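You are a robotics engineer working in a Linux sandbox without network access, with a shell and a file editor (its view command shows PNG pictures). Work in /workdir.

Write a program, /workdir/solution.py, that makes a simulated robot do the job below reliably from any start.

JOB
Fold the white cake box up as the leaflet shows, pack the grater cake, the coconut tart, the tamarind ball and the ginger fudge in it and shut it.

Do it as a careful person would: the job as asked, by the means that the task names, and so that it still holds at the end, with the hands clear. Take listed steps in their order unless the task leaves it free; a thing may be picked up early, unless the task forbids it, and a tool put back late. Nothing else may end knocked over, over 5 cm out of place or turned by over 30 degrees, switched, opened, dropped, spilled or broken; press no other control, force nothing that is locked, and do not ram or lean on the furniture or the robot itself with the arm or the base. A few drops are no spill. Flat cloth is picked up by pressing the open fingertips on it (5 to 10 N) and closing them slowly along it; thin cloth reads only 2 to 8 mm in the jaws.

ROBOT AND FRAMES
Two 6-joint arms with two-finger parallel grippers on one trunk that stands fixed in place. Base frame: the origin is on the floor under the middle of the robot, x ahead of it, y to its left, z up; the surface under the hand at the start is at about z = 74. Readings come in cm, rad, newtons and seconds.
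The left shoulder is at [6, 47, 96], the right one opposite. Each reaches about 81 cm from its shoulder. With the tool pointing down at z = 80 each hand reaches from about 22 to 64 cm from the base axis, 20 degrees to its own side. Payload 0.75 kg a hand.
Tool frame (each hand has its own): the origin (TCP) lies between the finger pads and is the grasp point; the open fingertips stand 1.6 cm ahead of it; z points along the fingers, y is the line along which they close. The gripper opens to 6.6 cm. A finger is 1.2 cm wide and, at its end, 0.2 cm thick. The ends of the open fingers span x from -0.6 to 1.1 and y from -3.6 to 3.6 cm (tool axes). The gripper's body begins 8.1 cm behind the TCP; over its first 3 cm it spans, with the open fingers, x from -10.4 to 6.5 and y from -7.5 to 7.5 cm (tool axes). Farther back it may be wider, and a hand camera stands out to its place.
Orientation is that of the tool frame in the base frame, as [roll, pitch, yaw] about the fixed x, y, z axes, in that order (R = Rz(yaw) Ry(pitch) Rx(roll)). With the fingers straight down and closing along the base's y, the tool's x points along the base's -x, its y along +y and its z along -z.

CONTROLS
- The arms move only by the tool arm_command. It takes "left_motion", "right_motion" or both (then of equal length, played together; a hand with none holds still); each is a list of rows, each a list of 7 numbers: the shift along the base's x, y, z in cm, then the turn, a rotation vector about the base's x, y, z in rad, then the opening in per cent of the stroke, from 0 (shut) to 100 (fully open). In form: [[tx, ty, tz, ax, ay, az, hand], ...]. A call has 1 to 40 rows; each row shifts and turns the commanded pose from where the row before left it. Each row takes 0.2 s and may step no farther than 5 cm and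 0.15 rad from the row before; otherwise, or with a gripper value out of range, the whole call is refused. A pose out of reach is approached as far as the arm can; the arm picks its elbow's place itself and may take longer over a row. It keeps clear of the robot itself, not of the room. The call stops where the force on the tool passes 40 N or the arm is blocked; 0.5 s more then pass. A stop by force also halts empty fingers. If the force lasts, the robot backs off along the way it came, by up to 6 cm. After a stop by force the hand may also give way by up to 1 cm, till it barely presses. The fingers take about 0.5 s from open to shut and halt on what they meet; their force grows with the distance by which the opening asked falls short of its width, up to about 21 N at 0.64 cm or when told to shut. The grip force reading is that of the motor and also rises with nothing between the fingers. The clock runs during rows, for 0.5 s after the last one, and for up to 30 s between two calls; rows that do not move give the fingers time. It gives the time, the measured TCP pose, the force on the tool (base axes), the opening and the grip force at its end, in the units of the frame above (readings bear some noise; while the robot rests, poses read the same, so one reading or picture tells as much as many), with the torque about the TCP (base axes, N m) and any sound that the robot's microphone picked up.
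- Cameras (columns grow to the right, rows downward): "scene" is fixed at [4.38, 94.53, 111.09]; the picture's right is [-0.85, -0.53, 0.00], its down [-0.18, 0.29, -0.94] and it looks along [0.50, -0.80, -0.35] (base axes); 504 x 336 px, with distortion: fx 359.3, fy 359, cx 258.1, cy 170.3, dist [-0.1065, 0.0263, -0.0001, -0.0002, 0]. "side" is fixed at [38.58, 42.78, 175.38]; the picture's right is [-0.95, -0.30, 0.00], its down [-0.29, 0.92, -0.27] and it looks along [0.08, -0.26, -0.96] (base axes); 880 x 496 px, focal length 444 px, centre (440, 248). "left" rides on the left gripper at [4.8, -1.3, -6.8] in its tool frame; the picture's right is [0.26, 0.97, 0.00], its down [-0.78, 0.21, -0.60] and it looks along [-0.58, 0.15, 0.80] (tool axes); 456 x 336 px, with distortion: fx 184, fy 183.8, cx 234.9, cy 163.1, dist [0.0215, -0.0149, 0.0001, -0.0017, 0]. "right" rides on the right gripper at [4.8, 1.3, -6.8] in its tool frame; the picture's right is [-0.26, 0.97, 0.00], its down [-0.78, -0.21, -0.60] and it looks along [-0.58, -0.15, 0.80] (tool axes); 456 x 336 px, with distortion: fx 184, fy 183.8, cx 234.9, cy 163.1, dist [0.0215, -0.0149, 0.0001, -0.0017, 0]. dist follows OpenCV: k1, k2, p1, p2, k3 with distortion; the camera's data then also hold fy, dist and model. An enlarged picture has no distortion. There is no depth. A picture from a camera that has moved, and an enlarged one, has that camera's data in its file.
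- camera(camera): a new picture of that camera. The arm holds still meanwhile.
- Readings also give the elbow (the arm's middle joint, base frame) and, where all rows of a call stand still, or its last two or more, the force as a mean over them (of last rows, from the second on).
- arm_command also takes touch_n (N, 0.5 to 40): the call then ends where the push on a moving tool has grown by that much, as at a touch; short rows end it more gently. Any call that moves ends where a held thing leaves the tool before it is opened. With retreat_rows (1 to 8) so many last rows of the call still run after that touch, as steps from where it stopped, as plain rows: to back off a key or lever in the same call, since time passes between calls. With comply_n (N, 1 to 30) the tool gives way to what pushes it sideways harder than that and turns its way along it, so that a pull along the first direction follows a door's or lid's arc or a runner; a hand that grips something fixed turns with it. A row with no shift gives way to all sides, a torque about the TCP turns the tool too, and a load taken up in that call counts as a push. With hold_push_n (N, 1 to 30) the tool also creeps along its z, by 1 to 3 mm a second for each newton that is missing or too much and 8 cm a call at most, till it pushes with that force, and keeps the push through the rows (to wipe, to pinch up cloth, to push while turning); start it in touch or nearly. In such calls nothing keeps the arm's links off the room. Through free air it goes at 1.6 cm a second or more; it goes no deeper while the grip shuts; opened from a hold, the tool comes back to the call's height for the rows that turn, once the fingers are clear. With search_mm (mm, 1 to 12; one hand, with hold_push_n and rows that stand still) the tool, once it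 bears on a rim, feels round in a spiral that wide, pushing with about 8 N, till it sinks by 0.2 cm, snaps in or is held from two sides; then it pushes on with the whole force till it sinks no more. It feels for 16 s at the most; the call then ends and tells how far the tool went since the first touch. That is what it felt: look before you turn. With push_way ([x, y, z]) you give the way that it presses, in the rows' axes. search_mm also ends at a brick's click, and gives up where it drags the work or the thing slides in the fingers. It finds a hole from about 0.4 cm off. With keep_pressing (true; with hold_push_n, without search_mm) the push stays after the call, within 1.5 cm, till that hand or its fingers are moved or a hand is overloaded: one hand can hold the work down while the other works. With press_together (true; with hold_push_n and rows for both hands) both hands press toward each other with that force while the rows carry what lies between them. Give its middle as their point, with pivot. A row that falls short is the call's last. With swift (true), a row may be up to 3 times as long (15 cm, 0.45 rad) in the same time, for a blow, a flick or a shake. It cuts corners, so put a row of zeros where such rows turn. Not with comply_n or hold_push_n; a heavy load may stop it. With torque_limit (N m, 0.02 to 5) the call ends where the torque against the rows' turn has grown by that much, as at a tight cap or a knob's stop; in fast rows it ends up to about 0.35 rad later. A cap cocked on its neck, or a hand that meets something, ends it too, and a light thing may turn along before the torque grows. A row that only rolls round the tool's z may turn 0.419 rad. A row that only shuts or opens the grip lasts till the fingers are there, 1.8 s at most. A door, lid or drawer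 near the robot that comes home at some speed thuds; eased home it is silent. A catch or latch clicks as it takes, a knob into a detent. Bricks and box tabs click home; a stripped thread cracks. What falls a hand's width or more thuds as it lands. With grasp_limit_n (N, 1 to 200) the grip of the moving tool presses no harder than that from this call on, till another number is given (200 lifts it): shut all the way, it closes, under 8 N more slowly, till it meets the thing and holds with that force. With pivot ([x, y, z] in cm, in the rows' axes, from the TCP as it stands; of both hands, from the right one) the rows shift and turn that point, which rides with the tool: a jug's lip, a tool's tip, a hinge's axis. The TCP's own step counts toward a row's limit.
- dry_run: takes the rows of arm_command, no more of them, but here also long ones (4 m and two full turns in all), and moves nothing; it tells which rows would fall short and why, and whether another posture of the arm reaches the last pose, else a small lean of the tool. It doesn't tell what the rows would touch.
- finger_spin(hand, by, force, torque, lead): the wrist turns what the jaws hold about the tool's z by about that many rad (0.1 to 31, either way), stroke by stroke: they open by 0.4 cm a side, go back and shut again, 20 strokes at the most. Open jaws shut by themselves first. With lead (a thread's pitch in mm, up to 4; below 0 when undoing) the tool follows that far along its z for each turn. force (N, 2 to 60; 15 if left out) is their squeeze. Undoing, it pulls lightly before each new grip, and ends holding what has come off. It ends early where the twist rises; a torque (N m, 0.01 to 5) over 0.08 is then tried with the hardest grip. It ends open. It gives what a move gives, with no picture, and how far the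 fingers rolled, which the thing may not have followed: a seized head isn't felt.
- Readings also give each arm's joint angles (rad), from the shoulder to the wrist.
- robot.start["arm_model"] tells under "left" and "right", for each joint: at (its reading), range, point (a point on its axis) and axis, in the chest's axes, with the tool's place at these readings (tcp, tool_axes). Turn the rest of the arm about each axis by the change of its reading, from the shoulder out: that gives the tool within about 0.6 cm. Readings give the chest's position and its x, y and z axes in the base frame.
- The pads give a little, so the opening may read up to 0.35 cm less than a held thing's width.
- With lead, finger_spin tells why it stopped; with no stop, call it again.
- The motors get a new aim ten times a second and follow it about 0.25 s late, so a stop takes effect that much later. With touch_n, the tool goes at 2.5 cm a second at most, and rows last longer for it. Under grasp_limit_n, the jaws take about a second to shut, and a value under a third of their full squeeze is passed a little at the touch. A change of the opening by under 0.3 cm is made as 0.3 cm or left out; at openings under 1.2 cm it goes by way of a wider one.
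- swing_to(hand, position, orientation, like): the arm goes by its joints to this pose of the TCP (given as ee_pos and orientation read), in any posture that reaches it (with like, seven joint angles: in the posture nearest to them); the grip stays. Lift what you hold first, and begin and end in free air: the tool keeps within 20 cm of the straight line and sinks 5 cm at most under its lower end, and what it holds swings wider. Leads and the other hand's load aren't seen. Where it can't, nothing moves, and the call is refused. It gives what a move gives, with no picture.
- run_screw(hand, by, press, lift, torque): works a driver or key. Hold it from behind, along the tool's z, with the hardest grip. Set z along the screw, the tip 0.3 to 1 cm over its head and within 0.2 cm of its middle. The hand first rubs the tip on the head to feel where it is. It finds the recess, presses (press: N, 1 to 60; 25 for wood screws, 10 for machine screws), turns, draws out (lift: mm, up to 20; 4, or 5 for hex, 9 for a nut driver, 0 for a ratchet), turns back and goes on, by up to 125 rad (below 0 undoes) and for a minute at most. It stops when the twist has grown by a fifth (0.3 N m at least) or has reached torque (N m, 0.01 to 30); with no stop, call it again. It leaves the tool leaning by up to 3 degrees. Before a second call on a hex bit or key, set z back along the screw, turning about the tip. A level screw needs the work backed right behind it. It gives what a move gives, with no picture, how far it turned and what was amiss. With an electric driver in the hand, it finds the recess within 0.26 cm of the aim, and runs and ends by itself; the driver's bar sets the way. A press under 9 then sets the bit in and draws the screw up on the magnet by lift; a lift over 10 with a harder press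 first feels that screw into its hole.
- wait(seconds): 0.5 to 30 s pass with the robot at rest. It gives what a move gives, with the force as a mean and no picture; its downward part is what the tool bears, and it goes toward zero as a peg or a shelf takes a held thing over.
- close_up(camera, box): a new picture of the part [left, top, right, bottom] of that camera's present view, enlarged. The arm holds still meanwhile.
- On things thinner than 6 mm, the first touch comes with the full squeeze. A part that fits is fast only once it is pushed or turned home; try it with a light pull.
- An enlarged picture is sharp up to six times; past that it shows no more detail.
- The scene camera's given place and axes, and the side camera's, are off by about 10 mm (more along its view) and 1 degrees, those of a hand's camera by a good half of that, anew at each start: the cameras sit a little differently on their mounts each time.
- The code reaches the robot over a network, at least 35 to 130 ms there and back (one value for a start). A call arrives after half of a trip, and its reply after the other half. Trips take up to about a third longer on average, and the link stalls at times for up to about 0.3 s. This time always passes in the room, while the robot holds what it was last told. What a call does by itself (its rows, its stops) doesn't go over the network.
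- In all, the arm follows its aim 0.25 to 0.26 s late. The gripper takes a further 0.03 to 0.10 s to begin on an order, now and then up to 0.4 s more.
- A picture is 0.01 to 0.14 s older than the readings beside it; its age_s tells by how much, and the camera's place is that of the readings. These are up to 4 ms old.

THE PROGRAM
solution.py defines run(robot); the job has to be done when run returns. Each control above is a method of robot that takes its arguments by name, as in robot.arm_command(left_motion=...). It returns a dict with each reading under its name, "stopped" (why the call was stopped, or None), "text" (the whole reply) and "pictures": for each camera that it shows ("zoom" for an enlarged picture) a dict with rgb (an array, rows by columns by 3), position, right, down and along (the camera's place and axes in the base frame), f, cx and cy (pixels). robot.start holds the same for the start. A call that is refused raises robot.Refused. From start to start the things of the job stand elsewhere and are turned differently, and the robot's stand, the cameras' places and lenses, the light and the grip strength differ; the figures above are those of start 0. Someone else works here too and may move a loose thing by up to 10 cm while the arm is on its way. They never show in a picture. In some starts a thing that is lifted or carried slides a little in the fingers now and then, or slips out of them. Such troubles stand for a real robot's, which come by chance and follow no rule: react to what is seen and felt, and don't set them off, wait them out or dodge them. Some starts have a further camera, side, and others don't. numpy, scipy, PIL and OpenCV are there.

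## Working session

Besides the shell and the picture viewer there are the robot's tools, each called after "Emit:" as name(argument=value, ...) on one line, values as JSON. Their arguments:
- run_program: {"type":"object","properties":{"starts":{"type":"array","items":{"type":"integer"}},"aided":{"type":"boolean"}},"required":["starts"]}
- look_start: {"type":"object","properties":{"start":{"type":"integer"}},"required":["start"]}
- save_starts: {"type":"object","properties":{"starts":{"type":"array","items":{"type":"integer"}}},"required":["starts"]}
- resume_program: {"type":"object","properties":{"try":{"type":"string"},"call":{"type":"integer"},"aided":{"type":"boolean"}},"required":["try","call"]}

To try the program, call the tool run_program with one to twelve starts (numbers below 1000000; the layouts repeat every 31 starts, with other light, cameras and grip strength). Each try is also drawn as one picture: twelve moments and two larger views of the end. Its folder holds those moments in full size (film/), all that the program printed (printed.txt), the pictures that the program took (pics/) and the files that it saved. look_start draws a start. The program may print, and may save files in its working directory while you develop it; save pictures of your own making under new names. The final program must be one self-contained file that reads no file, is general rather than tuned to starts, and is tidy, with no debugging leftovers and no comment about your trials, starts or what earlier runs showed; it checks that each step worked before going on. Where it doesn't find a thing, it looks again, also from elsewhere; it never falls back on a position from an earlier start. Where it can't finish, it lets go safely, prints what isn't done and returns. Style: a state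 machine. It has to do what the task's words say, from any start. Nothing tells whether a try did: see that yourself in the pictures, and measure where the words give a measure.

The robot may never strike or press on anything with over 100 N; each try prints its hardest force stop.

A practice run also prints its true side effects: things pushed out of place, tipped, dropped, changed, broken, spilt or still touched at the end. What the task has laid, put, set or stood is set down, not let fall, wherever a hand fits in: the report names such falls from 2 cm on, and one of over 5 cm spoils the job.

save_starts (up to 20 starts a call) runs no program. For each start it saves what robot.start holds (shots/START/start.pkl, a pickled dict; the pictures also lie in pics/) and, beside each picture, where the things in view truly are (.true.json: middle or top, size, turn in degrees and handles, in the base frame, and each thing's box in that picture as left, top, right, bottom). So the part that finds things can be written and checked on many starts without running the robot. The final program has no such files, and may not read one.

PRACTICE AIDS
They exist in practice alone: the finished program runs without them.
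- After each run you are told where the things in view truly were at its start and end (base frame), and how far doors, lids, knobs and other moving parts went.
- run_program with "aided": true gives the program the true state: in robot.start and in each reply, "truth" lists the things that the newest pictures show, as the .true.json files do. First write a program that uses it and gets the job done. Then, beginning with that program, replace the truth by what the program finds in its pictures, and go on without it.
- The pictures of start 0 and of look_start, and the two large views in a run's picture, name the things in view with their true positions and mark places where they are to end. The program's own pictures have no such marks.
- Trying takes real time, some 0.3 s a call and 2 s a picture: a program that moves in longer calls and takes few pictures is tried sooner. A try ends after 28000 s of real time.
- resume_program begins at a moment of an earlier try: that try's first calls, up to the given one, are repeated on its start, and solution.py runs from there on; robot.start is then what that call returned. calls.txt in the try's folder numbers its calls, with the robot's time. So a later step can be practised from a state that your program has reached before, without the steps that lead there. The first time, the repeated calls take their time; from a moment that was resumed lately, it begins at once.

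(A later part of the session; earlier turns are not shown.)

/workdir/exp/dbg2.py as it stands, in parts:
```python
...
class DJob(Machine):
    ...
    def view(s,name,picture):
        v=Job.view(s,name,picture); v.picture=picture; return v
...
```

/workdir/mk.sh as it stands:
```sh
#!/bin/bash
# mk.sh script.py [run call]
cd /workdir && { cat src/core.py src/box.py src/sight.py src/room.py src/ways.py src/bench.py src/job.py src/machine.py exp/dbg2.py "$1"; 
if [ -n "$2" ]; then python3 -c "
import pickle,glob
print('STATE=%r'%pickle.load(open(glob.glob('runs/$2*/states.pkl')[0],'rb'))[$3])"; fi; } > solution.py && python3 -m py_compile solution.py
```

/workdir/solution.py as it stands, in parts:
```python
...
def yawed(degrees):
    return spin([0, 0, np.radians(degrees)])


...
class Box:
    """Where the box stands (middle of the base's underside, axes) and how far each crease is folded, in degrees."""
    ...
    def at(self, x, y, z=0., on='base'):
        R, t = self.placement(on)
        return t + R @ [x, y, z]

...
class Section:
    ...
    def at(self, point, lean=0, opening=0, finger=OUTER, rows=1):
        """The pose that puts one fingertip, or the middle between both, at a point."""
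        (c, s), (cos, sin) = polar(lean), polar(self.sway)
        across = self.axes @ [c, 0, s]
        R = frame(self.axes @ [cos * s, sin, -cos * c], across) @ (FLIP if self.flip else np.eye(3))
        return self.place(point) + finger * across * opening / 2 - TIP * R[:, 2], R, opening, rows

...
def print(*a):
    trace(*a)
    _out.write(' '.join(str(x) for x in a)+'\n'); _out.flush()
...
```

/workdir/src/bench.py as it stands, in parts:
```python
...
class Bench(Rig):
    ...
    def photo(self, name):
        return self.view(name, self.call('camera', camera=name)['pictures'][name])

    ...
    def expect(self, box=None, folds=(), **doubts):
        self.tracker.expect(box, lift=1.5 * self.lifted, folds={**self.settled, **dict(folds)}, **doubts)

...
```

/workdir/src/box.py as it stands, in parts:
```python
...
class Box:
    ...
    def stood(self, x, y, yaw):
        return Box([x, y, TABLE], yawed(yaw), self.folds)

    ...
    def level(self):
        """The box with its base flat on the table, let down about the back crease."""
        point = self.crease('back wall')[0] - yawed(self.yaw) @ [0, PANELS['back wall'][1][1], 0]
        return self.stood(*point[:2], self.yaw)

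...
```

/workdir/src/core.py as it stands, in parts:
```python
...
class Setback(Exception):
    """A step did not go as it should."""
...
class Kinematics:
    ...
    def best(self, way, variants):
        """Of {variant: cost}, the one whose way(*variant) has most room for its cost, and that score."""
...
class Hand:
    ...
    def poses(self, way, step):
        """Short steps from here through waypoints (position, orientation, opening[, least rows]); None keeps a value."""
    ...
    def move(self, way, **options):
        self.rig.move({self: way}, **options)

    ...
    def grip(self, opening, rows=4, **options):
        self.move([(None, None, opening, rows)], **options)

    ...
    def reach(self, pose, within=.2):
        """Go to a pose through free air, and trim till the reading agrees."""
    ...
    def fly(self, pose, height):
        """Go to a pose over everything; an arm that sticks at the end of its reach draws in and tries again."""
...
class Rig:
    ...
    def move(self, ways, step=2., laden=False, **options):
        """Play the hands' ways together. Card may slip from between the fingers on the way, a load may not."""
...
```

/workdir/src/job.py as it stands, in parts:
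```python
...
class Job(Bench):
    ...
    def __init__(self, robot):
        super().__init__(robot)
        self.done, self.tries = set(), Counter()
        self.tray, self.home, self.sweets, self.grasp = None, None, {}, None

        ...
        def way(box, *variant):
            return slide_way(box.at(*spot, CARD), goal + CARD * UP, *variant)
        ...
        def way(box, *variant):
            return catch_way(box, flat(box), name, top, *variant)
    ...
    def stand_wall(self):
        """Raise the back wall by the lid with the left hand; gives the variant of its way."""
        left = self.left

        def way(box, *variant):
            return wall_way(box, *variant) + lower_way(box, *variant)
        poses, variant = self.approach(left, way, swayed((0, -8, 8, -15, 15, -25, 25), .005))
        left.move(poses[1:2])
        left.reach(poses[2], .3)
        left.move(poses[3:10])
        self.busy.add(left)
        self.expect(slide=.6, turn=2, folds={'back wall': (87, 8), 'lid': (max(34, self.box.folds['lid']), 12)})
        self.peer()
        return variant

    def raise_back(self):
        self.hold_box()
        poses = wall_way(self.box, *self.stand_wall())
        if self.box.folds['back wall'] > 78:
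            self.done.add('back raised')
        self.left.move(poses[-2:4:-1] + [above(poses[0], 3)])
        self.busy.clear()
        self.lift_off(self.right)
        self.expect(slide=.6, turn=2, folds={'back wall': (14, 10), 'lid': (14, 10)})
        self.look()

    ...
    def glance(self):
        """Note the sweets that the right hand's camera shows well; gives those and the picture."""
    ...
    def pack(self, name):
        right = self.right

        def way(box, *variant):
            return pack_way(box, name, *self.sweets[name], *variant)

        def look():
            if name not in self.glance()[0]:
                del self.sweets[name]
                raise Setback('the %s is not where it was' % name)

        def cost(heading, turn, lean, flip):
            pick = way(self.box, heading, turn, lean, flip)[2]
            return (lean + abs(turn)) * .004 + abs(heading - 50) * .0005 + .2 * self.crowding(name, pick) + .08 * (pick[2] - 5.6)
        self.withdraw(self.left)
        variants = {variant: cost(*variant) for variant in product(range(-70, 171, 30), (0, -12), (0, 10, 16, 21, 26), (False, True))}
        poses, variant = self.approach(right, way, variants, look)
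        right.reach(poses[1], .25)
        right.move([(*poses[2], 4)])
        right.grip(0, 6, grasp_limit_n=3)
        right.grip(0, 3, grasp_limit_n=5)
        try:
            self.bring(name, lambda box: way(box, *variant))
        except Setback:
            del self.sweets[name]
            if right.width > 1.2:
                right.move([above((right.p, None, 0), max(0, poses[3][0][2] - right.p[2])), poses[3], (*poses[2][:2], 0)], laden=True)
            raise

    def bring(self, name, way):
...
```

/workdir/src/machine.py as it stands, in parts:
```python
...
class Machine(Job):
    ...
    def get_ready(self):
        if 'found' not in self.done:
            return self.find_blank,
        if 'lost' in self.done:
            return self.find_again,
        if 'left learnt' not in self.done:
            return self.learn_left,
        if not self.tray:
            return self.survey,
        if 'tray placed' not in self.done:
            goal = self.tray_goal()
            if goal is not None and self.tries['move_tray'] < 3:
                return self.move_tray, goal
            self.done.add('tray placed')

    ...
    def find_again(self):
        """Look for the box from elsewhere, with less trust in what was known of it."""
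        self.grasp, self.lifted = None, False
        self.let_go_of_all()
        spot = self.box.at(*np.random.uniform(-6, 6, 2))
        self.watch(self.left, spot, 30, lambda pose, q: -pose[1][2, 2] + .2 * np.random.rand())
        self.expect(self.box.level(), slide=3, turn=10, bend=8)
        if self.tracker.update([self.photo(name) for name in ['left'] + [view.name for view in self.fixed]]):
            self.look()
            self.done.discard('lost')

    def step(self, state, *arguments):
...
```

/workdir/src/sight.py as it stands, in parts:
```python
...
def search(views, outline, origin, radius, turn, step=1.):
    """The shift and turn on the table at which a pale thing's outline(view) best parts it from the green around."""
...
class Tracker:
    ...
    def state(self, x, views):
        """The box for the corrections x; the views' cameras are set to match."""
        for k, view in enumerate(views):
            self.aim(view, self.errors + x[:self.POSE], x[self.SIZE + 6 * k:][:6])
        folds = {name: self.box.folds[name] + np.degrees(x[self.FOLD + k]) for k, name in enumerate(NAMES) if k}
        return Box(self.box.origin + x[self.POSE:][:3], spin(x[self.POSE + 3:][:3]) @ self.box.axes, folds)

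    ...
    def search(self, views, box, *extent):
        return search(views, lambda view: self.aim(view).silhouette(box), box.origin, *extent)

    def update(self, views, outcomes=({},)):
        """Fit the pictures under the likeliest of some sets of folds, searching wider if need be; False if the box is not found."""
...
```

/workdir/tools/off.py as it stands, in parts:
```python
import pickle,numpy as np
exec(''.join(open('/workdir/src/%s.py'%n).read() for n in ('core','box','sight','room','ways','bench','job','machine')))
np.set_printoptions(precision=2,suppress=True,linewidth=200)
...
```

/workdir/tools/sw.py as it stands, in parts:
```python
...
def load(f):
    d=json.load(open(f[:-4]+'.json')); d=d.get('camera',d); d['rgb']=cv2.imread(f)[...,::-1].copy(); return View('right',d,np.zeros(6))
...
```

```bash
cd /workdir && cat src/room.py; sed -n '/^def search/,/^class Tracker/p' src/sight.py; sed -n 128,150p runs/191_start10/out.txt | cut -c1-200
```

```text
# ---------------------------------------------------------------- leaflet, table, tray and sweets

TRAY, TRAY_FLOOR = np.array([18., 19., 1.2]), .4


def find_sheet(views, origin, yaw, corners, radius, turn):
    """Place and turn of a pale four-sided thing, given its corners in its own axes; and how well it fits, 0 to 1."""
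    sides = np.roll(corners, -1, 0) - corners
    border = np.concatenate([corners + sides * k for k in np.linspace(.05, .95, 12)])
    inward = np.tile([unit(side) for side in np.roll(sides, -1, 0)], (12, 1))
    for step in (1.5, .3):
        points = np.r_[border + max(step, .5) * inward, border - max(step, .5) * inward] @ yawed(yaw).T + origin
        signs = np.repeat([1., -1.], len(border))
        score, shift, by = search(views, lambda view: (points, signs), origin, radius, turn, step)
        origin, yaw, radius, turn = origin + shift, yaw + by, 1.8, 5.4
    return origin, yaw, score / (sum(view.sample(view.known, view.project(points)[None]).sum() for view in views) + 20)


class Room:
    """What the arms must keep off: the table, the robot's stand and the leaflet on its easel."""
    LEAFLET = np.array([[0, -21, 0], [0, 21, 0], [15.1, 21, 26.2], [15.1, -21, 26.2]])

    def __init__(self):
        self.foot, self.facing, self.corner, self.green = None, None, np.zeros(2), [0, 0]

    def find_leaflet(self, views):
        foot, yaw, fit = find_sheet(views, np.array([68., 33., TABLE]), 0, self.LEAFLET, 21, 27)
        if fit > .3:
            self.foot, self.facing = foot, yawed(yaw)

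    def find_table(self, views):
        """Find the near edge and the right end of the table, where its green begins in these and all earlier pictures."""
        for axis, across, along in ((0, np.arange(10., 45), np.arange(-15., 50)), (1, np.arange(-48., -12), np.arange(36., 62))):
            cells = np.stack(np.meshgrid(across, along, TABLE), -1)[:, :, 0][..., [axis, 1 - axis, 2]]
            for view in views:
                green = np.float32((view.colour[..., 1] - view.colour[..., 0] > .15) * view.known)
                self.green[axis] += view.sample(green, view.project(cells)).sum(0)
            self.corner[axis] = across[3 + np.correlate(self.green[axis], [-1, -1, -1, 0, 1, 1, 1]).argmax()]

    def inside(self, points):
        """How far points lie inside the table's near edge and its right end."""
        return (np.asarray(points)[..., :2] - self.corner).min()

    def leaflet_at(self, y):
        """The x of the leaflet's foot."""
        return self.foot[0] - (y - self.foot[1]) * self.facing[1, 0] / self.facing[0, 0]

    def off_leaflet(self, points):
        if self.foot is None:
            return np.inf
        x, y, z = ((points - self.foot) @ self.facing).T
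        return np.maximum.reduce([z * .5 - x * .866, np.abs(y) - 21, z - 26.2]).min()

    def clearance(self, points):
        stand = np.maximum(points[:, 0] - 19, points[:, 2] - 86).min()
        return min((points[:, 2].min() - TABLE) / 3, stand / 8, self.off_leaflet(points) / 8)


def find_tray(views, near, yaw, radius, turn):
    corners = np.array([[-.5, -.5, 1], [.5, -.5, 1], [.5, .5, 1], [-.5, .5, 1]]) * TRAY
    return find_sheet(views, np.r_[near[:2], TABLE], yaw, corners, radius, turn)


def ring(*levels):
    angles = np.linspace(0, 2 * np.pi, 16, endpoint=False)
    return np.array([[r * np.cos(a), r * np.sin(a), z] for r, z in levels for a in angles])


def block(x, y, z):
    return np.array([[a * x / 2, b * y / 2, c * z] for a in (-1, 1) for b in (-1, 1) for c in (0, 1)])


# name: (corners of its solid, log of red over green and of green over blue)
SWEETS = {'coconut tart': (ring((2.1, 0), (2.55, 1.3), (1.5, 2.1)), (.23, .3)),
          'grater cake': (block(4.2, 4.2, 2.2), (.45, -.17)),
          'ginger fudge': (block(5, 3, 2), (.39, .55)),
          'tamarind ball': (ring((.9, 0), (1.5, .6), (1.65, 1.3), (1.4, 2), (.6, 2.6)), (.23, .13))}


def patches(mask):
    """The connected parts of a mask without its specks and threads, largest first."""
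    count, parts, sizes, _ = cv2.connectedComponentsWithStats(cv2.morphologyEx(np.uint8(mask), cv2.MORPH_OPEN, np.ones((4, 4))))
    return [parts == k for k in sorted(range(1, count), key=lambda k: -sizes[k, cv2.CC_STAT_AREA])]


def cuts(mask, warmth):
    """A patch whole, and cut by colour into each two sweets that might touch in it."""
    yield [mask]
    smooth = cv2.blur(warmth, (3, 3))
    for a, b in combinations([np.array(colour) for _, colour in SWEETS.values()], 2):
        side = (smooth - (a + b) / 2) @ (a - b) > 0
        halves = patches(mask & side)[:1] + patches(mask & ~side)[:1]
        if len(halves) == 2:
            yield halves


def match_sweet(view, mask, warmth, floor):
    """Which sweet a patch is, by its colour and shape: (fit from 0 to 1, name, place, yaw)."""
    colour, middle = np.median(warmth[mask], axis=0), np.argwhere(mask).mean(0)[::-1]
    place, fits = view.on_plane([middle], floor + 1.1)[0] - 1.1 * UP, [(0, None, None, 0)]
    for name, (solid, tint) in SWEETS.items():
        unlike = max(0, np.linalg.norm(colour - tint) - .1) * 2
        for yaw in range(0, 180 * (unlike < .3), 4 if len(solid) == 8 else 180):
            for _ in range(3):
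                hull = cv2.convexHull(np.float32(view.project(solid @ yawed(yaw).T + place)))
                m = cv2.moments(hull)
                seen, drawn = view.on_plane([middle, np.array([m['m10'], m['m01']]) / (m['m00'] + 1e-9)], floor + 1.1)
                place = place + seen - drawn
            drawn = cv2.fillConvexPoly(np.zeros(mask.shape, np.uint8), np.int32(hull * 8), 1, shift=3) > 0
            fits.append(((drawn & mask).sum() / (drawn | mask).sum() - unlike, name, place, yaw))
    return max(fits, key=lambda fit: fit[0])


def find_sweets(view, room, floor):
    """The sweets that a picture shows well, standing at the height of a floor: name -> (place, yaw)."""
    warmth = view.colour[..., :2] - view.colour[..., 1:]
    warm = np.uint8((warmth[..., 0] > .1) & (view.colour[..., 0] > -2.1))
    fits = []
    for mask in patches(cv2.morphologyEx(warm, cv2.MORPH_CLOSE, np.ones((2, 2)))):
        place = view.on_plane([np.argwhere(mask).mean(0)[::-1]], floor + 1.1)[0]
        if room.inside(place) > 0 and np.linalg.norm(place - view.eye) < 48 and mask.mean() < .1:
            readings = ([match_sweet(view, part, warmth, floor) for part in parts] for parts in cuts(mask, warmth))
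            whole = next(readings)
            fits += whole if whole[0][0] > .75 else max([whole, *readings], key=lambda parts: np.mean([part[0] for part in parts]))
    return {name: (place, yaw) for fit, name, place, yaw in sorted(fits, key=lambda fit: fit[0]) if fit > .55}
def search(views, outline, origin, radius, turn, step=1.):
    """The shift and turn on the table at which a pale thing's outline(view) best parts it from the green around."""
    steps = np.arange(-radius, radius + .01, step)
    shifts = np.stack(np.meshgrid(steps, steps, 0.), -1).reshape(-1, 1, 3)
    turns = np.radians(np.arange(-turn, turn + .01, 3 * step))
    score = np.zeros((len(turns), len(shifts)))
    for view in views:
        points, signs = outline(view)
        for k, angle in enumerate(turns if len(points) else ()):
            placed = (points - origin) @ spin(UP * angle).T + origin + shifts
            score[k] += view.sample(view.contrast, view.project(placed)) @ signs
    k, n = np.unravel_index(score.argmax(), score.shape)
    return score[k, n], shifts[n, 0], np.degrees(turns[k])


class Tracker:
469 carry t760
   474 0.40 0.4s (37.7 10.2 -21) d[11.  20.7  0.1] -14 bwall=19/34
carry: the box is not where it was
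   479 0.29 0.8s (37.7 10.2 -21) d[10.9 20.9  0.1] -13 bwall=19/?
479 find_again t784
   487 0.67 2.5s (26.7 -11.0 -8) d[-0.1 -0.3  0. ] 0 bwall=33/? Lbear=82/?
487 carry t793
  ! 489 left  n: row 38 (row 38: the arm would meet the robot's body; short by 0.6 cm and 0.0 rad)
   492 0.68 1.1s (26.8 -11.0 -7) d[-0.  -0.3  0. ] 1 flap=66/? Lbear=81/86
      l [3, -10, 1] m-0.05
  ! 494 left  n: row 1 (row 1: the arm would meet the robot's body; short by 2.3 cm and 0.017 rad)
  ! 495 left  n: row 1 (row 1: the arm would meet the robot's body; short by 1.5 cm and 0.0 rad)
  ! 496 left  n: row 1 (row 1: the arm would meet the robot's body; short by 1.6 cm and 0.0 rad)
carry: the left hand did not get to its pose
   502 0.80 0.3s (26.7 -11.1 -8) d[-0.1 -0.4  0.1] 0 flap=66/61 Lbear=81/? Rbear=79/86
502 carry t823
  ! 504 left  n: row 23 (row 23: the arm would meet the robot's body; short by 1.4 cm and 0.0 rad)
   507 0.72 0.5s (26.8 -11.0 -7) d[ 0.  -0.3  0. ] 1 flap=66/? Lbear=80/86 Rbear=79/86
      l [3, -10, 1] m-0.05
  ! 509 left  n: row 1 (row 1: the arm would meet the robot's body; short by 1.9 cm and 0.017 rad)
  ! 510 left  n: row 1 (row 1: the arm would meet the robot's body; short by 1.6 cm and 0.0 rad)
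  ! 511 left  n: row 1 (row 1: the arm would meet the robot's body; short by 1.6 cm and 0.0 rad)
carry: the left hand did not get to its pose
```

```bash
cd /workdir && grep -n "pack ginger" runs/191_start655/trace.txt; awk '/pack ginger/{c++} c==1' runs/191_start655/trace.txt | head -32 | cut -c1-170; grep -iE "fudge|fall|drop" runs/191_start655/printed.txt | head
```

```text
412:458 pack ginger fudge t768
424:pack ginger fudge: the ginger fudge is not in the hand
433:475 pack ginger fudge t807
458 pack ginger fudge t768
459 3r l w6.58 (-6.6 23.0 22.3) (-8.2 29.4 22.3) F 10 -2 2
460 19r r w5.59 (33.8 -21.1 9.4) (30.7 -16.5 9.3) F 1 1 4
see 461 ball [1. 1.] 0 fudge [-0.   0.6] 0
462 2r r w5.59 (35.2 -20.1 8.9) (31.8 -15.7 9.0) F -13 -11 1
r [50, 0, 26, 1] m0.22
463 3r r w5.59 (35.3 -20.4 3.6) (31.9 -15.9 3.5) F 4 3 4
464 4r r w5.59 (36.0 -19.5 3.0) (32.6 -15.0 3.0) F -11 -11 14
465 6r r w1.79 (34.7 -17.4 3.0) (33.6 -16.0 3.0) F -1 0 12
466 3r r w1.79 (34.7 -17.4 3.0) (33.7 -16.0 3.0) F -1 1 12
467 25r r w0.00 (-3.3 2.1 6.7) F -4 -16 1
width 1.79
```

```bash
cd /workdir && awk '/pack ginger/{c++} c>=1' runs/181_start18/trace.txt | head -50 | cut -c1-150
```

```text
538 pack ginger fudge t813
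539 3r l w6.57 (-12.3 25.4 22.5) (-13.9 31.7 22.5) F 8 -1 2
540 19r r w6.60 (20.2 -23.6 10.2) (17.9 -17.4 10.0) F 2 2 3
see 541 fudge [-0.7  0.4] 8 ball [-0.2  0.4] 0
542 2r r w6.60 (20.1 -23.2 8.8) (17.0 -17.4 8.8) F 8 11 -3
r [50, 0, 26, 1] m0.23
543 3r r w6.60 (20.1 -23.3 3.7) (17.0 -17.5 3.8) F 1 3 4
544 2r r w6.60 (20.4 -23.4 3.5) (17.3 -17.5 3.5) F -6 -9 4
545 4r r w6.60 (20.1 -23.3 1.0) (16.9 -17.5 1.0) F 2 3 4
546 6r r w5.21 (19.7 -22.7 0.9) (17.2 -18.1 0.9) F 1 2 4
547 21r r w5.08 (-0.5 3.3 8.2) (-5.5 3.3 8.4) F -6 -18 0
551 0.87 0.3s (39.9 5.0 -14) d[-0.7  0.2  0.1] -0
552 4r STOP r w2.54 (-2.1 3.1 4.9) (-4.6 3.1 4.9) F -4 -11 0
width 5.21
553 23r r w0.00 (18.5 -20.5 1.4) F 0 1 3
pack ginger fudge: stopped in row 4 (right hand): the held thing left the tool; the commanded pose is now the measured one
554 3r l w6.57 (-12.8 25.3 22.2) (-14.4 31.7 22.2) F -5 2 -1
555 6r r w3.00 (17.1 -22.7 5.6) (15.7 -20.1 5.6) F 7 8 -6
556 12r r w6.60 (2.9 -26.2 20.9) (1.3 -19.8 20.8) F 7 10 0
559 0.87 0.2s (40.0 5.0 -14) d[-0.6  0.2  0.1] -0
559 seek ginger fudge t845
560 3r l w6.57 (-12.5 25.3 22.2) (-14.2 31.7 22.3) F 3 -2 0
561 6r r w6.60 (10.7 -18.9 22.3) (9.1 -12.5 22.3) F -9 -14 -6
see 562 ball [-0.1  0.5] 0 tart [-0.4  0.5] 0
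563 3r l w6.57 (-12.5 25.3 22.3) (-14.2 31.7 22.3) F 6 -1 -1
564 8r r w6.60 (-4.2 -9.1 23.0) (-9.5 -5.3 22.7) F -4 -18 -5
see 565 cake [-0.3  0.8] 12 fudge [-0.2  1.2] 11 ball [-0.4  0.7] 0 tart [-0.5  0.7] 0
565 pack ginger fudge t852
566 3r l w6.57 (-12.6 25.4 22.4) (-14.2 31.8 22.4) F 9 -2 1
567 30r r w6.60 (-5.9 3.4 8.1) (0.6 4.1 8.1) F 2 6 4
see 568 fudge [-0.6 -0.1] 11
569 2r r w6.60 (-5.8 3.0 9.4) (0.8 3.7 9.4) F 7 21 -3
r [50, 0, 26, 0] m0.21
570 3r r w6.60 (-6.0 2.6 3.6) (0.6 3.3 3.5) F 1 4 3
571 2r r w6.60 (-5.9 2.9 3.5) (0.6 3.6 3.5) F -6 -17 2
572 4r r w6.57 (-5.9 3.0 1.9) (0.6 3.7 1.9) F -1 -3 8
573 6r r w5.21 (-5.5 2.8 0.9) (-0.3 3.4 0.9) F -2 -4 5
574 7r STOP r w3.89 (-4.1 3.6 9.7) (-0.2 3.8 9.7) F -4 -12 0
width 5.21
575 6r r w1.62 (-3.1 3.8 3.3) (-1.5 4.0 3.3) F -5 -18 23
pack ginger fudge: stopped in row 7 (right hand): the held thing left the tool; the commanded pose is now the measured one
576 3r l w6.57 (-12.4 25.3 22.3) (-14.0 31.7 22.4) F -9 1 -4
577 6r r w3.14 (-4.0 0.3 4.5) (-0.9 0.7 4.5) F 5 16 -4
578 21r r w6.60 (2.8 -26.1 21.3) (1.1 -19.7 21.3) F 6 11 1
581 0.87 0.2s (40.0 5.1 -14) d[-0.7  0.2  0.1] -0
581 seek ginger fudge t885
582 3r l w6.57 (-12.8 25.2 22.0) (-14.5 31.6 22.1) F 10 -2 2
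583 5r r w6.60 (11.0 -22.9 22.9) (9.3 -16.5 23.5) F -10 -11 -5
see 584 cake [0.2 0.6] -2 ball [-0.   0.5] 0 tart [-0.3  0.5] 0
585 3r l w6.57 (-12.6 25.2 22.6) (-14.2 31.5 22.5) F 0 -1 -5
```

```bash
cd /workdir && python3 - <<'E'
import pickle,zlib,base64,sys
sys.path.insert(0,'.')
import solution
S=pickle.load(open('runs/191_start655/states.pkl','rb'))
for n in sorted(S):
    if 440<n<490:
        st=pickle.loads(zlib.decompress(base64.b64decode(S[n])))['own']
        print(n,{k[-5:]:(v[0][:2].round(1).tolist(),v[1]) for k,v in st['sweets'].items() if 'fudge' in k or 'ball' in k},[(k[-5:],st['T'][k]['centre'],st['T'][k]['yaw'],st['T'][k]['size']) for k in st['T'] if 'fudge' in k or 'ball' in k])
E
ls runs/191_start655/pics | grep png | awk -F_ '$1>=455 && $1<=490' | tr '\n' ' '
```

```text
458 {' ball': ([59.0, -10.0], 0), 'fudge': ([62.2, -17.1], 20)} [(' ball', [58.9, -10.9, 75.7], -56.0, [3.3, 3.3, 2.6]), ('fudge', [63.4, -17.5, 75.4], 24.0, [5.0, 3.0, 2.0])]
472 {' ball': ([59.9, -9.9], 0)} [(' ball', [58.9, -10.9, 75.7], -56.0, [3.3, 3.3, 2.6]), ('fudge', [61.0, -17.7, 75.4], 25.0, [5.0, 3.0, 2.0])]
475 {' ball': ([58.9, -10.2], 0), 'fudge': ([61.0, -17.0], 24)} [(' ball', [58.9, -10.9, 75.7], -56.0, [3.3, 3.3, 2.6]), ('fudge', [61.0, -17.7, 75.4], 25.0, [5.0, 3.0, 2.0])]
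455_zoom.png 456_left.png 457_right.png 459_zoom.png 460_left.png 461_right.png 467_zoom.png 468_left.png 469_right.png 473_zoom.png 474_left.png 475_right.png 479_zoom.png 480_left.png 486_zoom.png 487_left.png 488_right.png 
```

```bash
cd /workdir && python3 - <<'E'
import pickle,zlib,base64,sys,numpy as np,json
sys.path.insert(0,'.')
import solution as s
S=pickle.load(open('runs/191_start655/states.pkl','rb'))
st=pickle.loads(zlib.decompress(base64.b64decode(S[458])))
b=s.Box(*st['box']); F=np.array([63.4,-17.5,74]); R=s.yawed(24)
for t in ((35.2,-20.1),(31.8,-15.7),(35.3,-20.4),(31.9,-15.9),(36,-19.5),(32.6,-15),(34.7,-17.4),(33.6,-16)):
    print(t,((b.at(*t)-F)@R)[:2].round(1))
print(st['own']['tray'])
E
sed -n 460,468p runs/191_start655/calls.txt; grep -n "pack ginger" -B0 -A12 runs/191_start655/trace.txt | sed -n 14,40p | cut -c1-120
```

```text
(35.2, -20.1) [ 0.4 -2.1]
(31.8, -15.7) [0.4 3.4]
(35.3, -20.4) [ 0.3 -2.4]
(31.9, -15.9) [0.4 3.2]
(36, -19.5) [ 1.4 -2.1]
(32.6, -15) [1.5 3.5]
(34.7, -17.4) [1.7 0.3]
(33.6, -16) [1.7 2.1]
[array([ 56.46, -16.01,  74.  ]), np.float64(-54.9)]
460 773.8 s arm_command
461 773.8 s camera
462 774.9 s arm_command
463 776.0 s arm_command
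464 777.5 s arm_command
465 790.6 s arm_command
466 791.8 s arm_command
467 797.4 s arm_command
468 798.5 s arm_command
425-468 3r l w6.58 (-6.6 23.2 22.5) (-8.1 29.6 22.5) F -8 1 -4
426-469 6r r w2.99 (-1.8 0.4 11.3) (-4.8 0.4 11.3) F 4 16 -3
427-470 16r r w6.60 (8.0 -28.6 21.7) (6.4 -22.2 21.5) F 6 11 0
428-472 0.86 0.1s (35.2 8.6 -14) d[-0.5  0.2  0. ] 0
429-472 seek ginger fudge t804
430-473 3r l w6.58 (-6.9 23.1 22.1) (-8.5 29.5 22.1) F 10 -1 2
431-474 5r r w6.60 (16.4 -25.4 22.5) (14.8 -19.0 22.9) F -9 -10 -3
432-see 475 ball [0.  0.7] 0 fudge [0.  0.7] -1 tart [0.  0.6] 0
433:475 pack ginger fudge t807
434-476 3r l w6.58 (-6.7 23.3 22.5) (-8.2 29.7 22.6) F 1 1 -7
435-477 11r r w5.77 (32.8 -21.3 8.4) (29.3 -16.8 8.5) F 2 3 4
436-see 478 ball [-0.1  0.8] 0 fudge [-0.   0.6] -1
437-479 2r r w5.77 (33.2 -20.9 9.4) (29.7 -16.3 9.4) F -3 -3 -5
438-r [50, 0, 26, 1] m0.21
439-480 3r r w5.77 (33.0 -21.4 3.1) (29.5 -16.8 3.1) F 2 2 2
440-481 2r r w5.77 (33.2 -21.0 3.7) (29.7 -16.4 3.7) F 2 0 -3
441-482 2r r w5.77 (32.8 -21.3 3.1) (29.3 -16.7 3.1) F 13 11 -5
442-483 4r r w5.77 (33.1 -20.9 1.5) (29.6 -16.3 1.5) F -10 -9 4
443-484 6r r w2.96 (32.4 -19.7 1.5) (30.6 -17.3 1.5) F -3 -2 3
444-485 3r r w2.96 (32.4 -19.7 1.5) (30.6 -17.3 1.5) F -4 -1 4
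445-486 25r r w2.96 (-1.5 2.8 8.5) (-4.4 2.8 8.5) F -5 -18 1
```

```bash
cd /workdir && cat > solution.py <<'E'
import numpy as np
def run(robot):
    r=robot.camera(camera='right')
    print([(t['name'],t['centre'],t.get('yaw')) for t in r['truth'] if 'fudge' in t['name'] or 'ball' in t['name']], r['right_ee_pos'], r['right_joint angles'])
    for n in ('scene','side'):
        p=robot.camera(camera=n)['pictures'][n]
        d=np.array([63,-17,77.])-p['position']; z=d@p['along']; u=p['cx']+p['f']*(d@p['right'])/z; v=p['cy']+p['f']*(d@p['down'])/z
        robot.close_up(camera=n,box=[int(u-60),int(v-45),int(u+60),int(v+45)])
E
```

```text
(no output)
```

Emit:
resume_program(try="191_start655", call=464, aided=true)

```text
start 655: the program crashed; ended at 778 s after 1 calls; force stops 0; side effects: ginger fudge is still touched; picture: runs/192_start655/film.png
truly, at the start (base frame, cm): white cake box middle [47.5, 29.6, 74.1], turned -20.0 degrees; grater cake middle [51.9, -15.6, 75.5], turned -52.0 degrees; white cake box inside top [47.5, 29.8, 74.3], turned -20.0 degrees; coconut tart middle [56.4, -22.2, 75.4], turned -56.0 degrees; tamarind ball middle [58.9, -10.9, 75.7], turned -56.0 degrees; ginger fudge middle [63.4, -17.5, 75.4], turned 24.0 degrees; white cake box front wall middle [43.6, 19.1, 74.1], turned to -0.0 degrees (shut 90.0, open 0.0); white cake box wall top middle [42.7, 16.5, 74.1], turned to -0.0 degrees (shut 90.0, open 0.0); white cake box left front ear middle [33.7, 22.7, 74.1], turned to -0.0 degrees (shut 90.0, open 0.0); white cake box inner wall middle [41.7, 14.0, 74.1], turned to 0.0 degrees (shut 90.0, open 0.0); white cake box left side middle [37.5, 33.3, 74.1], turned to 0.0 degrees (shut 90.0, open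 0.0); cooling tray middle [57.6, -16.6, 74.6], turned -56.0 degrees; white cake box right front ear middle [53.6, 15.4, 74.1], turned to -0.0 degrees (shut 90.0, open 0.0); white cake box right side middle [57.5, 25.9, 74.1], turned to 0.0 degrees (shut 90.0, open 0.0); white cake box back wall middle [51.3, 40.0, 74.1], turned to -0.0 degrees (shut 90.0, open 0.0); white cake box left back ear middle [41.4, 43.6, 74.1], turned to 0.0 degrees (shut 90.0, open 0.0)
truly, at the end (base frame, cm): white cake box middle [35.7, 8.4, 74.1], turned -14.0 degrees; grater cake middle [39.3, 9.6, 75.4], turned -14.0 degrees; white cake box inside top [35.7, 8.5, 74.3], turned -14.0 degrees; coconut tart middle [56.4, -22.2, 75.4], turned -56.0 degrees; tamarind ball middle [58.9, -10.9, 75.7], turned -56.0 degrees; ginger fudge middle [61.4, -15.7, 75.4], turned 26.0 degrees; cooling tray middle [57.7, -16.6, 74.6], turned -56.0 degrees; white cake box lid flap middle [41.4, 31.6, 90.3], turned to 60.4 degrees (shut 90.0, open 0.0); white cake box left lid wing middle [32.8, 27.1, 84.2], turned to 102.7 degrees (shut 90.0, open 0.0); white cake box lid middle [40.1, 26.4, 82.7], turned to 8.6 degrees (shut 90.0, open 0.0); white cake box right lid wing middle [46.9, 23.6, 84.2], turned to 102.7 degrees (shut 90.0, open 0.0); white cake box left back ear middle [32.5, 17.9, 76.6], turned to 86.2 degrees (shut 90.0, open 0.0); white cake box back wall middle [38.2, 18.7, 75.6], turned to 35.4 degrees (shut 90.0, open 0.0); white cake box right front ear middle [38.8, -1.0, 76.6], turned to 89.6 degrees (shut 90.0, open 0.0); white cake box right back ear middle [42.9, 15.3, 76.6], turned to 87.9 degrees (shut 90.0, open 0.0); white cake box right side middle [43.6, 6.4, 76.6],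 turned to 89.9 degrees (shut 90.0, open 0.0)
truly, parts that move: white cake box front wall turns from 90 (shut) to 0 (open) degrees: -0 at the start, -5.5 to 90.9 on the way, 89.5 at the end; white cake box wall top turns from 90 (shut) to 0 (open) degrees: -0 at the start, -1.4 to 97.1 on the way, 80 at the end; white cake box left front ear turns from 90 (shut) to 0 (open) degrees: -0 at the start, -72.3 to 156.7 on the way, 89.6 at the end; white cake box inner wall turns from 90 (shut) to 0 (open) degrees: 0 at the start, -10.1 to 107.5 on the way, 99 at the end; white cake box left side turns from 90 (shut) to 0 (open) degrees: 0 at the start, 0 to 160.8 on the way, 90 at the end; white cake box right front ear turns from 90 (shut) to 0 (open) degrees: -0 at the start, -27.8 to 159.5 on the way, 89.6 at the end; white cake box right side turns from 90 (shut) to 0 (open) degrees: 0 at the start, 0 to 148.3 on the way, 89.9 at the end; white cake box back wall turns from 90 (shut) to 0 (open) degrees: -0 at the start, -2.8 to 90.5 on the way, 35.4 at the end
Traceback (most recent call last):
  File "solution.py", line 4, in run
    print([(t['name'],t['centre'],t.get('yaw')) for t in r['truth'] if 'fudge' in t['name'] or 'ball' in t['name']], r['right_ee_pos'], r['right_joint angles'])
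                                                                                                                     ~^^^^^^^^^^^^^^^^
KeyError: 'right_ee_pos'
```

```bash
cd /workdir && for r in runs/181* runs/191*; do awk '/^[0-9]+ pack /{n=$4} /^ +width/{printf "%s:%s ",n,$2}' $r/out.txt; done | tr ' ' '\n' | sort | awk -F: '{a[$1]=a[$1]" "$2} END{for(k in a)print k,a[k]}'; for r in runs/181* runs/191*; do grep -B1 -E "^[0-9]+ 6r r w[2-5]" $r/trace.txt | grep -E "^[0-9]+ 4r r" | awk '{printf "%s ",$7}' | tr -d ')'; done
```

```text
fudge  1.79 2.96 2.96 2.96 2.97 2.97 2.98 2.98 3.00 4.95 4.97 4.97 4.97 4.98 4.98 5.21 5.21
cake  3.48 3.56 3.59 3.62 3.65 3.66 3.69 3.69 3.70 3.70 3.71 3.78 3.83 3.86
ball  3.15 3.16 3.17 3.18 3.18 3.18 3.19 3.19 3.20 3.20 3.21 3.22 3.22 3.24
tart  4.19 4.23 4.28 4.29 4.36 4.42 4.44 4.44 4.48 4.49 4.51 4.53 4.55 4.70
1.1 1.4 1.7 1.1 1.1 1.0 1.1 1.1 1.2 1.0 1.9 1.9 1.0 1.0 1.3 1.4 1.0 1.2 1.2 1.2 0.9 1.0 1.3 1.1 1.0 1.1 1.0 1.0 1.3 1.2 1.2 1.1 1.1 1.1 1.2 1.3 1.2 1.0 1.0 1.2 1.4 1.4 1.4 1.1 0.8 0.8 1.0 1.1 1.0 1.2 1.2 1.3 1.3 1.1 1.0 1.5 1.2 1.0 
```

```bash
cd /workdir && python3 - <<'E'
import re
def sub(f,a,b):
    s=open(f).read(); assert s.count(a)==1,(f,a,s.count(a)); open(f,'w').write(s.replace(a,b))
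sub('src/job.py',"folds={'back wall': (14, 10), 'lid': (14, 10)})","folds={'back wall': (36, 4), 'lid': (10, 4)})")
sub('src/job.py',"'lid': (max(34, self.box.folds['lid']), 12)})","'lid': (max(30, self.box.folds['lid']), 10)})")
sub('src/job.py',"""        right.reach(poses[1], .25)
        right.move([(*poses[2], 4)])
        right.grip(0, 6""","""        right.reach(poses[1], .25)
        self.glance()
        if self.tries[name] < 4 and np.linalg.norm(way(self.box, *variant)[1][0] - poses[1][0]) > 1.1:
            raise Setback('the %s has been moved' % name)
        right.move([(*poses[2], 4)])
        if right.p[2] > poses[2][0][2] + 1.3:
            raise Setback('the fingers came down on something')
        right.grip(0, 6""")
sub('src/machine.py',"""            except Setback:
                self.done.add('lost')

    def find_again(self):
        \"\"\"Look for the box from elsewhere, with less trust in what was known of it.\"\"\"
""","""            except Setback:
                self.lost = outcomes

    def find_again(self):
        \"\"\"Look for the box from elsewhere and all round its old place, with less trust in what was known of it.\"\"\"
""")
sub('src/machine.py',"""        self.expect(self.box.level(), slide=3, turn=10, bend=8)
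        if self.tracker.update([self.photo(name) for name in ['left'] + [view.name for view in self.fixed]]):
            self.look()
            self.done.discard('lost')
""","""        views, known = [self.photo(name) for name in ['left'] + [view.name for view in self.fixed]], self.box.level()
        _, shift, turn = self.tracker.search(views, known, 30, 60, 2)
        for box in (known.stood(*(known.origin + shift)[:2], known.yaw + turn), known):
            self.expect(box, slide=3, turn=10, bend=6)
            if self.tracker.update(views, self.lost):
                self.look()
                self.lost = None
                return
""")
sub('src/machine.py',"        if 'lost' in self.done:\n","        if self.lost:\n")
sub('src/job.py',"        self.done, self.tries = set(), Counter()\n","        self.done, self.tries, self.lost = set(), Counter(), None\n")
E
cat src/box.py | sed -n 1,97p; cat > exp/t1.py <<'E'
NOSIDE=lambda robot:True
def script(j):
    j.until='check_packing'; j.run()
E
./mk.sh exp/t1.py 191_start655 458
```

```text
# ---------------------------------------------------------------- the box

CARD = .3


def mirrored(half):
    return half + [(-x, y) for x, y in half[::-1]]


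def blank():
    """The flat blank, cm: name -> (parent, point on the crease, way out from it, outline). Y runs toward the lid."""
    panels = {
        'base': (None, (0, 0), (0, 1), mirrored([(8.15, -8.65), (8.15, 8.65)])),
        'front wall': ('base', (0, -8.65), (0, -1), mirrored([(8.25, -13.56), (8.25, -8.65)])),
        'wall top': ('front wall', (0, -13.56), (0, -1), mirrored([(7.85, -14.24), (7.85, -13.56)])),
        'inner wall': ('wall top', (0, -14.24), (0, -1), mirrored([(7.55, -18.87), (7.55, -14.24)])),
        'back wall': ('base', (0, 8.65), (0, 1), mirrored([(8.12, 8.65), (8.12, 13.59)])),
        'lid': ('back wall', (0, 13.59), (0, 1), mirrored([(7.72, 13.59), (7.72, 29.86)])),
        'lid flap': ('lid', (0, 29.86), (0, 1), mirrored([(7.25, 29.86), (6.05, 33.83)]))}
    for side, s in (('left ', -1), ('right ', 1)):
        for name, parent, crease, out, outline in (
                ('side', 'base', (8.15, 0), (1, 0), [(8.15, -8.35), (13.05, -8.35), (13.05, 8.35), (8.15, 8.35)]),
                ('front ear', side + 'side', (8.15, -8.33), (0, -1),
                 [(8.44, -14.27), (11.8, -14.27), (12.8, -12.3), (12.8, -8.33), (8.44, -8.33)]),
                ('back ear', side + 'side', (8.15, 8.33), (0, 1),
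                 [(8.44, 8.33), (12.8, 8.33), (12.8, 11.94), (11.8, 13.92), (8.44, 13.92)]),
                ('lid wing', 'lid', (7.66, 0), (1, 0), [(7.66, 14.2), (9.3, 14.85), (10.15, 15.8), (10.9, 17.1),
                                                        (11.76, 18.66), (11.76, 27.5), (7.66, 29.05)])):
            panels[side + name] = (parent, (s * crease[0], crease[1]), (s * out[0], out[1]),
                                   [(s * x, y) for x, y in outline[::s]])
    return panels


PANELS = blank()
MIDDLE_OF_BLANK = 0, 6.7
RIM = np.array(mirrored([(7.5, -18.9), (12.8, -13), (13, 0), (12.8, 13), (11.8, 27.5), (6, 33.8)]))
DEPTH = {name: ((np.array(outline) - crease) @ out).max() for name, (_, crease, out, outline) in PANELS.items()}


class Box:
    """Where the box stands (middle of the base's underside, axes) and how far each crease is folded, in degrees."""

    def __init__(self, origin, axes, folds=()):
        self.origin, self.axes = np.array(origin, float), axes
        self.folds = {**dict.fromkeys(PANELS, 0.), **dict(folds)}

    yaw = property(lambda self: np.degrees(np.arctan2(self.axes[1, 0], self.axes[0, 0])))
    closure = property(lambda self: self.folds['back wall'] + self.folds['lid'])

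    def folded(self, folds):
        return Box(self.origin, self.axes, {**self.folds, **folds})

    def stood(self, x, y, yaw):
        return Box([x, y, TABLE], yawed(yaw), self.folds)

    def drawn(self, spot, goal):
        """Where the flat blank trails to when a spot of it is drawn straight to a goal."""
        start = self.at(*spot)
        way, lever = complex(*(goal - start)[:2]), complex(*(start - self.at(*MIDDLE_OF_BLANK))[:2])
        askew = np.angle(lever / (way + 1e-9))
        turn = 2 * np.arctan(np.tan(askew / 2) * np.exp(-abs(way * lever) / (abs(lever) ** 2 + 650))) - askew
        return self.stood(*(goal + spin(UP * turn) @ (self.origin - start))[:2], self.yaw + np.degrees(turn))

    def tipped(self, name, angle):
        """The box with its base raised about one of the lid's creases, while the lid stays where it is."""
        point, axes = self.crease(name)
        turn = spin(-axes[:, 1] * np.radians(angle))
        return Box(point + turn @ (self.origin - point), turn @ self.axes, {**self.folds, name: self.folds[name] + angle})

    def level(self):
        """The box with its base flat on the table, let down about the back crease."""
        point = self.crease('back wall')[0] - yawed(self.yaw) @ [0, PANELS['back wall'][1][1], 0]
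        return self.stood(*point[:2], self.yaw)

    def corners(self, names=PANELS):
        return np.array([self.at(x, y, CARD, name) for name in names for x, y in PANELS[name][3]])

    def placement(self, name):
        """Turn and shift that take a panel from the flat blank to where it is."""
        parent, crease, out, _ = PANELS[name]
        if parent is None:
            return self.axes, self.origin
        R, t = self.placement(parent)
        turn, crease = spin(np.radians(self.folds[name]) * np.array([out[1], -out[0], 0.])), np.r_[crease, CARD / 2]
        return R @ turn, t + R @ (crease - turn @ crease)

    def at(self, x, y, z=0., on='base'):
        R, t = self.placement(on)
        return t + R @ [x, y, z]

    def crease(self, name, along=0.):
        """A point under a crease, and axes in which the unfolded panel lies toward -x."""
        parent, (x, y), (u, v), _ = PANELS[name]
        R, t = self.placement(parent)
        return t + R @ [x + along * abs(v), y + along * abs(u), 0], R @ np.array([[-u, v, 0], [-v, -u, 0], [0, 0, 1.]])
```

Emit:
resume_program(try="191_start655", call=458, aided=true)

```text
start 655: the program ran to its end; ended at 868 s after 66 calls; force stops 0; side effects: none; picture: runs/193_start655/film.png
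truly, at the start (base frame, cm): white cake box middle [47.5, 29.6, 74.1], turned -20.0 degrees; grater cake middle [51.9, -15.6, 75.5], turned -52.0 degrees; white cake box inside top [47.5, 29.8, 74.3], turned -20.0 degrees; coconut tart middle [56.4, -22.2, 75.4], turned -56.0 degrees; tamarind ball middle [58.9, -10.9, 75.7], turned -56.0 degrees; ginger fudge middle [63.4, -17.5, 75.4], turned 24.0 degrees; white cake box front wall middle [43.6, 19.1, 74.1], turned to -0.0 degrees (shut 90.0, open 0.0); white cake box wall top middle [42.7, 16.5, 74.1], turned to -0.0 degrees (shut 90.0, open 0.0); white cake box left front ear middle [33.7, 22.7, 74.1], turned to -0.0 degrees (shut 90.0, open 0.0); white cake box inner wall middle [41.7, 14.0, 74.1], turned to 0.0 degrees (shut 90.0, open 0.0); white cake box left side middle [37.5, 33.3, 74.1], turned to 0.0 degrees (shut 90.0, open 0.0); cooling tray middle [57.6, -16.6, 74.6], turned -56.0 degrees; white cake box right front ear middle [53.6, 15.4, 74.1], turned to -0.0 degrees (shut 90.0, open 0.0); white cake box right side middle [57.5, 25.9, 74.1], turned to 0.0 degrees (shut 90.0, open 0.0); white cake box back wall middle [51.3, 40.0, 74.1], turned to -0.0 degrees (shut 90.0, open 0.0); white cake box left back ear middle [41.4, 43.6, 74.1], turned to 0.0 degrees (shut 90.0, open 0.0)
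truly, at the end (base frame, cm): white cake box middle [35.7, 8.4, 74.1], turned -14.0 degrees; grater cake middle [39.3, 9.6, 75.4], turned -14.0 degrees; white cake box inside top [35.7, 8.5, 74.3], turned -14.0 degrees; coconut tart middle [32.1, 6.2, 75.3], turned -29.0 degrees; tamarind ball middle [38.1, 5.1, 75.6], turned -28.0 degrees; ginger fudge middle [33.2, 11.6, 75.3], turned 76.0 degrees; white cake box wall top middle [33.7, 0.3, 79.1], turned to 80.0 degrees (shut 90.0, open 0.0); white cake box right side middle [43.6, 6.4, 76.6], turned to 89.9 degrees (shut 90.0, open 0.0); white cake box inner wall middle [33.8, 0.6, 76.7], turned to 99.0 degrees (shut 90.0, open 0.0); white cake box front wall middle [33.6, -0.1, 76.6], turned to 89.5 degrees (shut 90.0, open 0.0); white cake box lid flap middle [41.4, 31.6, 90.3], turned to 60.4 degrees (shut 90.0, open 0.0); white cake box left front ear middle [28.6, 1.5, 76.6], turned to 89.6 degrees (shut 90.0, open 0.0); white cake box right back ear middle [42.9, 15.3, 76.6], turned to 87.9 degrees (shut 90.0, open 0.0); white cake box left side middle [27.8, 10.3, 76.6], turned to 90.0 degrees (shut 90.0, open 0.0); white cake box left lid wing middle [32.8, 27.1, 84.2], turned to 102.7 degrees (shut 90.0, open 0.0); white cake box left back ear middle [32.5, 17.9, 76.6], turned to 86.2 degrees (shut 90.0, open 0.0)
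truly, parts that move: white cake box front wall turns from 90 (shut) to 0 (open) degrees: -0 at the start, -5.5 to 90.9 on the way, 89.5 at the end; white cake box wall top turns from 90 (shut) to 0 (open) degrees: -0 at the start, -1.4 to 97.1 on the way, 80 at the end; white cake box left front ear turns from 90 (shut) to 0 (open) degrees: -0 at the start, -72.3 to 156.7 on the way, 89.6 at the end; white cake box inner wall turns from 90 (shut) to 0 (open) degrees: 0 at the start, -10.1 to 107.5 on the way, 99 at the end; white cake box left side turns from 90 (shut) to 0 (open) degrees: 0 at the start, 0 to 160.8 on the way, 90 at the end; white cake box right front ear turns from 90 (shut) to 0 (open) degrees: -0 at the start, -27.8 to 159.5 on the way, 89.6 at the end; white cake box right side turns from 90 (shut) to 0 (open) degrees: 0 at the start, 0 to 148.3 on the way, 89.9 at the end; white cake box back wall turns from 90 (shut) to 0 (open) degrees: -0 at the start, -2.8 to 90.5 on the way, 35.4 at the end
```

```bash
cd /workdir && cat $(ls -d runs/* | tail -1)/out.txt | cut -c1-170
```

```text
458 pack ginger fudge t768
      see 461 ball [1. 1.] 0 fudge [-0.   0.6] 0
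      r [50, 0, 26, 1] m0.22
      see 464 ball [0.3 0.7] 0 fudge [0.6 0.8] 2
pack ginger fudge: the ginger fudge has been moved
   469 0.86 0.1s (35.2 8.6 -14) d[-0.5  0.2  0. ] 0 fwall=90/90 top=86/80 inner=93/99 bwall=35/35 lid=9/9 flap=63/60 Lside=90/? Lfear=90/? Lbear=86/86 Lwing=104/103 Rside
469 pack ginger fudge t782
      see 472 fudge [0.4 0.8] 2 ball [-0.1  0.8] 0
      r [50, 0, 26, 1] m0.21
      see 477 ball [-0.2  0.7] 0 fudge [-0.   0.6] 2
   484 0.80 0.7s (35.2 8.6 -14) d[-0.5  0.2  0. ] 0 Rwing=98/?
      width 2.96
488 pack coconut tart t811
      see 491 ball [-0.  1.] 0 tart [-0.1  0.7] 0
      r [50, 0, 10, 1] m0.26
      see 494 tart [-0.1  0.6] 0 ball [-0.   1.1] 0
   501 0.80 0.2s (35.1 8.5 -14) d[-0.6  0.1  0.1] 0
      width 4.37
505 pack tamarind ball t837
      see 508 ball [-0.4  0.2] 0
      r [50, 0, 26, 0] m0.25
      see 513 ball [-0.3  0.2] 0
   520 0.84 0.2s (35.1 8.5 -14) d[-0.6  0.1  0.1] 0
      width 3.17
524 check_packing t867
EXC 524 y", line 2059, in run
    try: script(j)
         ~~~~~~^^^
  File "solution.py", line 2064, in script
    j.until='check_packing'; j.run()
                             ~~~~~^^
  File "solution.py", line 1949, in run
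    while step and self.step(*step):
                   ~~~~~~~~~^^^^^^^
  File "solution.py", line 2053, in step
    if getattr(s,'until',None)==state.__name__: raise SystemError('until')
                                                ^^^^^^^^^^^^^^^^^^^^^^^^^^
SystemError: until

END 524
```

```bash
cd /workdir && cat > tools/sub.py <<'E'
def sub(f,a,b):
    f='/workdir/src/'+f+'.py'; s=open(f).read(); assert s.count(a)==1,(f,a,s.count(a)); open(f,'w').write(s.replace(a,b))
E
python3 - <<'E'
import sys; sys.path.insert(0,'tools')
from sub import sub
sub('bench',"""        self.busy, self.lifted, self.settled = set(), False, {}
""","""        self.busy, self.lifted, self.settled = set(), False, {}
        self.variant, self.failed = None, Counter()
""")
sub('bench',"""        for _ in range(3):
            score, variant = hand.kin.best(partial(way, self.box), variants)
            if score < -.35:
                raise Setback('no way for the %s arm' % hand.name)
            start = way(self.box, *variant)[0]
            hand.fly(start, self.headroom)
            (look or self.look)()
            poses = way(self.box, *variant)
            if np.linalg.norm(poses[0][0] - start[0]) < 2.5:
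                hand.reach(poses[0], .6)
                return poses, variant
""","""        variants = {variant: cost + .1 * (self.failed[variant] > 1) for variant, cost in variants.items()}
        for _ in range(3):
            score, self.variant = hand.kin.best(partial(way, self.box), variants)
            if score < -.35:
                raise Setback('no way for the %s arm' % hand.name)
            start = way(self.box, *self.variant)[0]
            hand.fly(start, self.headroom)
            (look or self.look)()
            poses = way(self.box, *self.variant)
            if np.linalg.norm(poses[0][0] - start[0]) < 2.5:
                hand.reach(poses[0], .6)
                return poses, self.variant
""")
sub('machine',"""            state(*arguments)
        except Setback as setback:
""","""            state(*arguments)
            self.failed.clear()
        except Setback as setback:
            self.failed[self.variant] += 1
""")
E
grep -n "find_again" runs/191_start21/out.txt | head -1; cat > exp/t1.py <<'E'
NOSIDE=lambda robot:True
def script(j):
    j.lost=[{}]; j.done.discard('lost'); j.until='pack'; j.run()
E
./mk.sh exp/t1.py 191_start21 479
```

```text
130:479 find_again t845
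```

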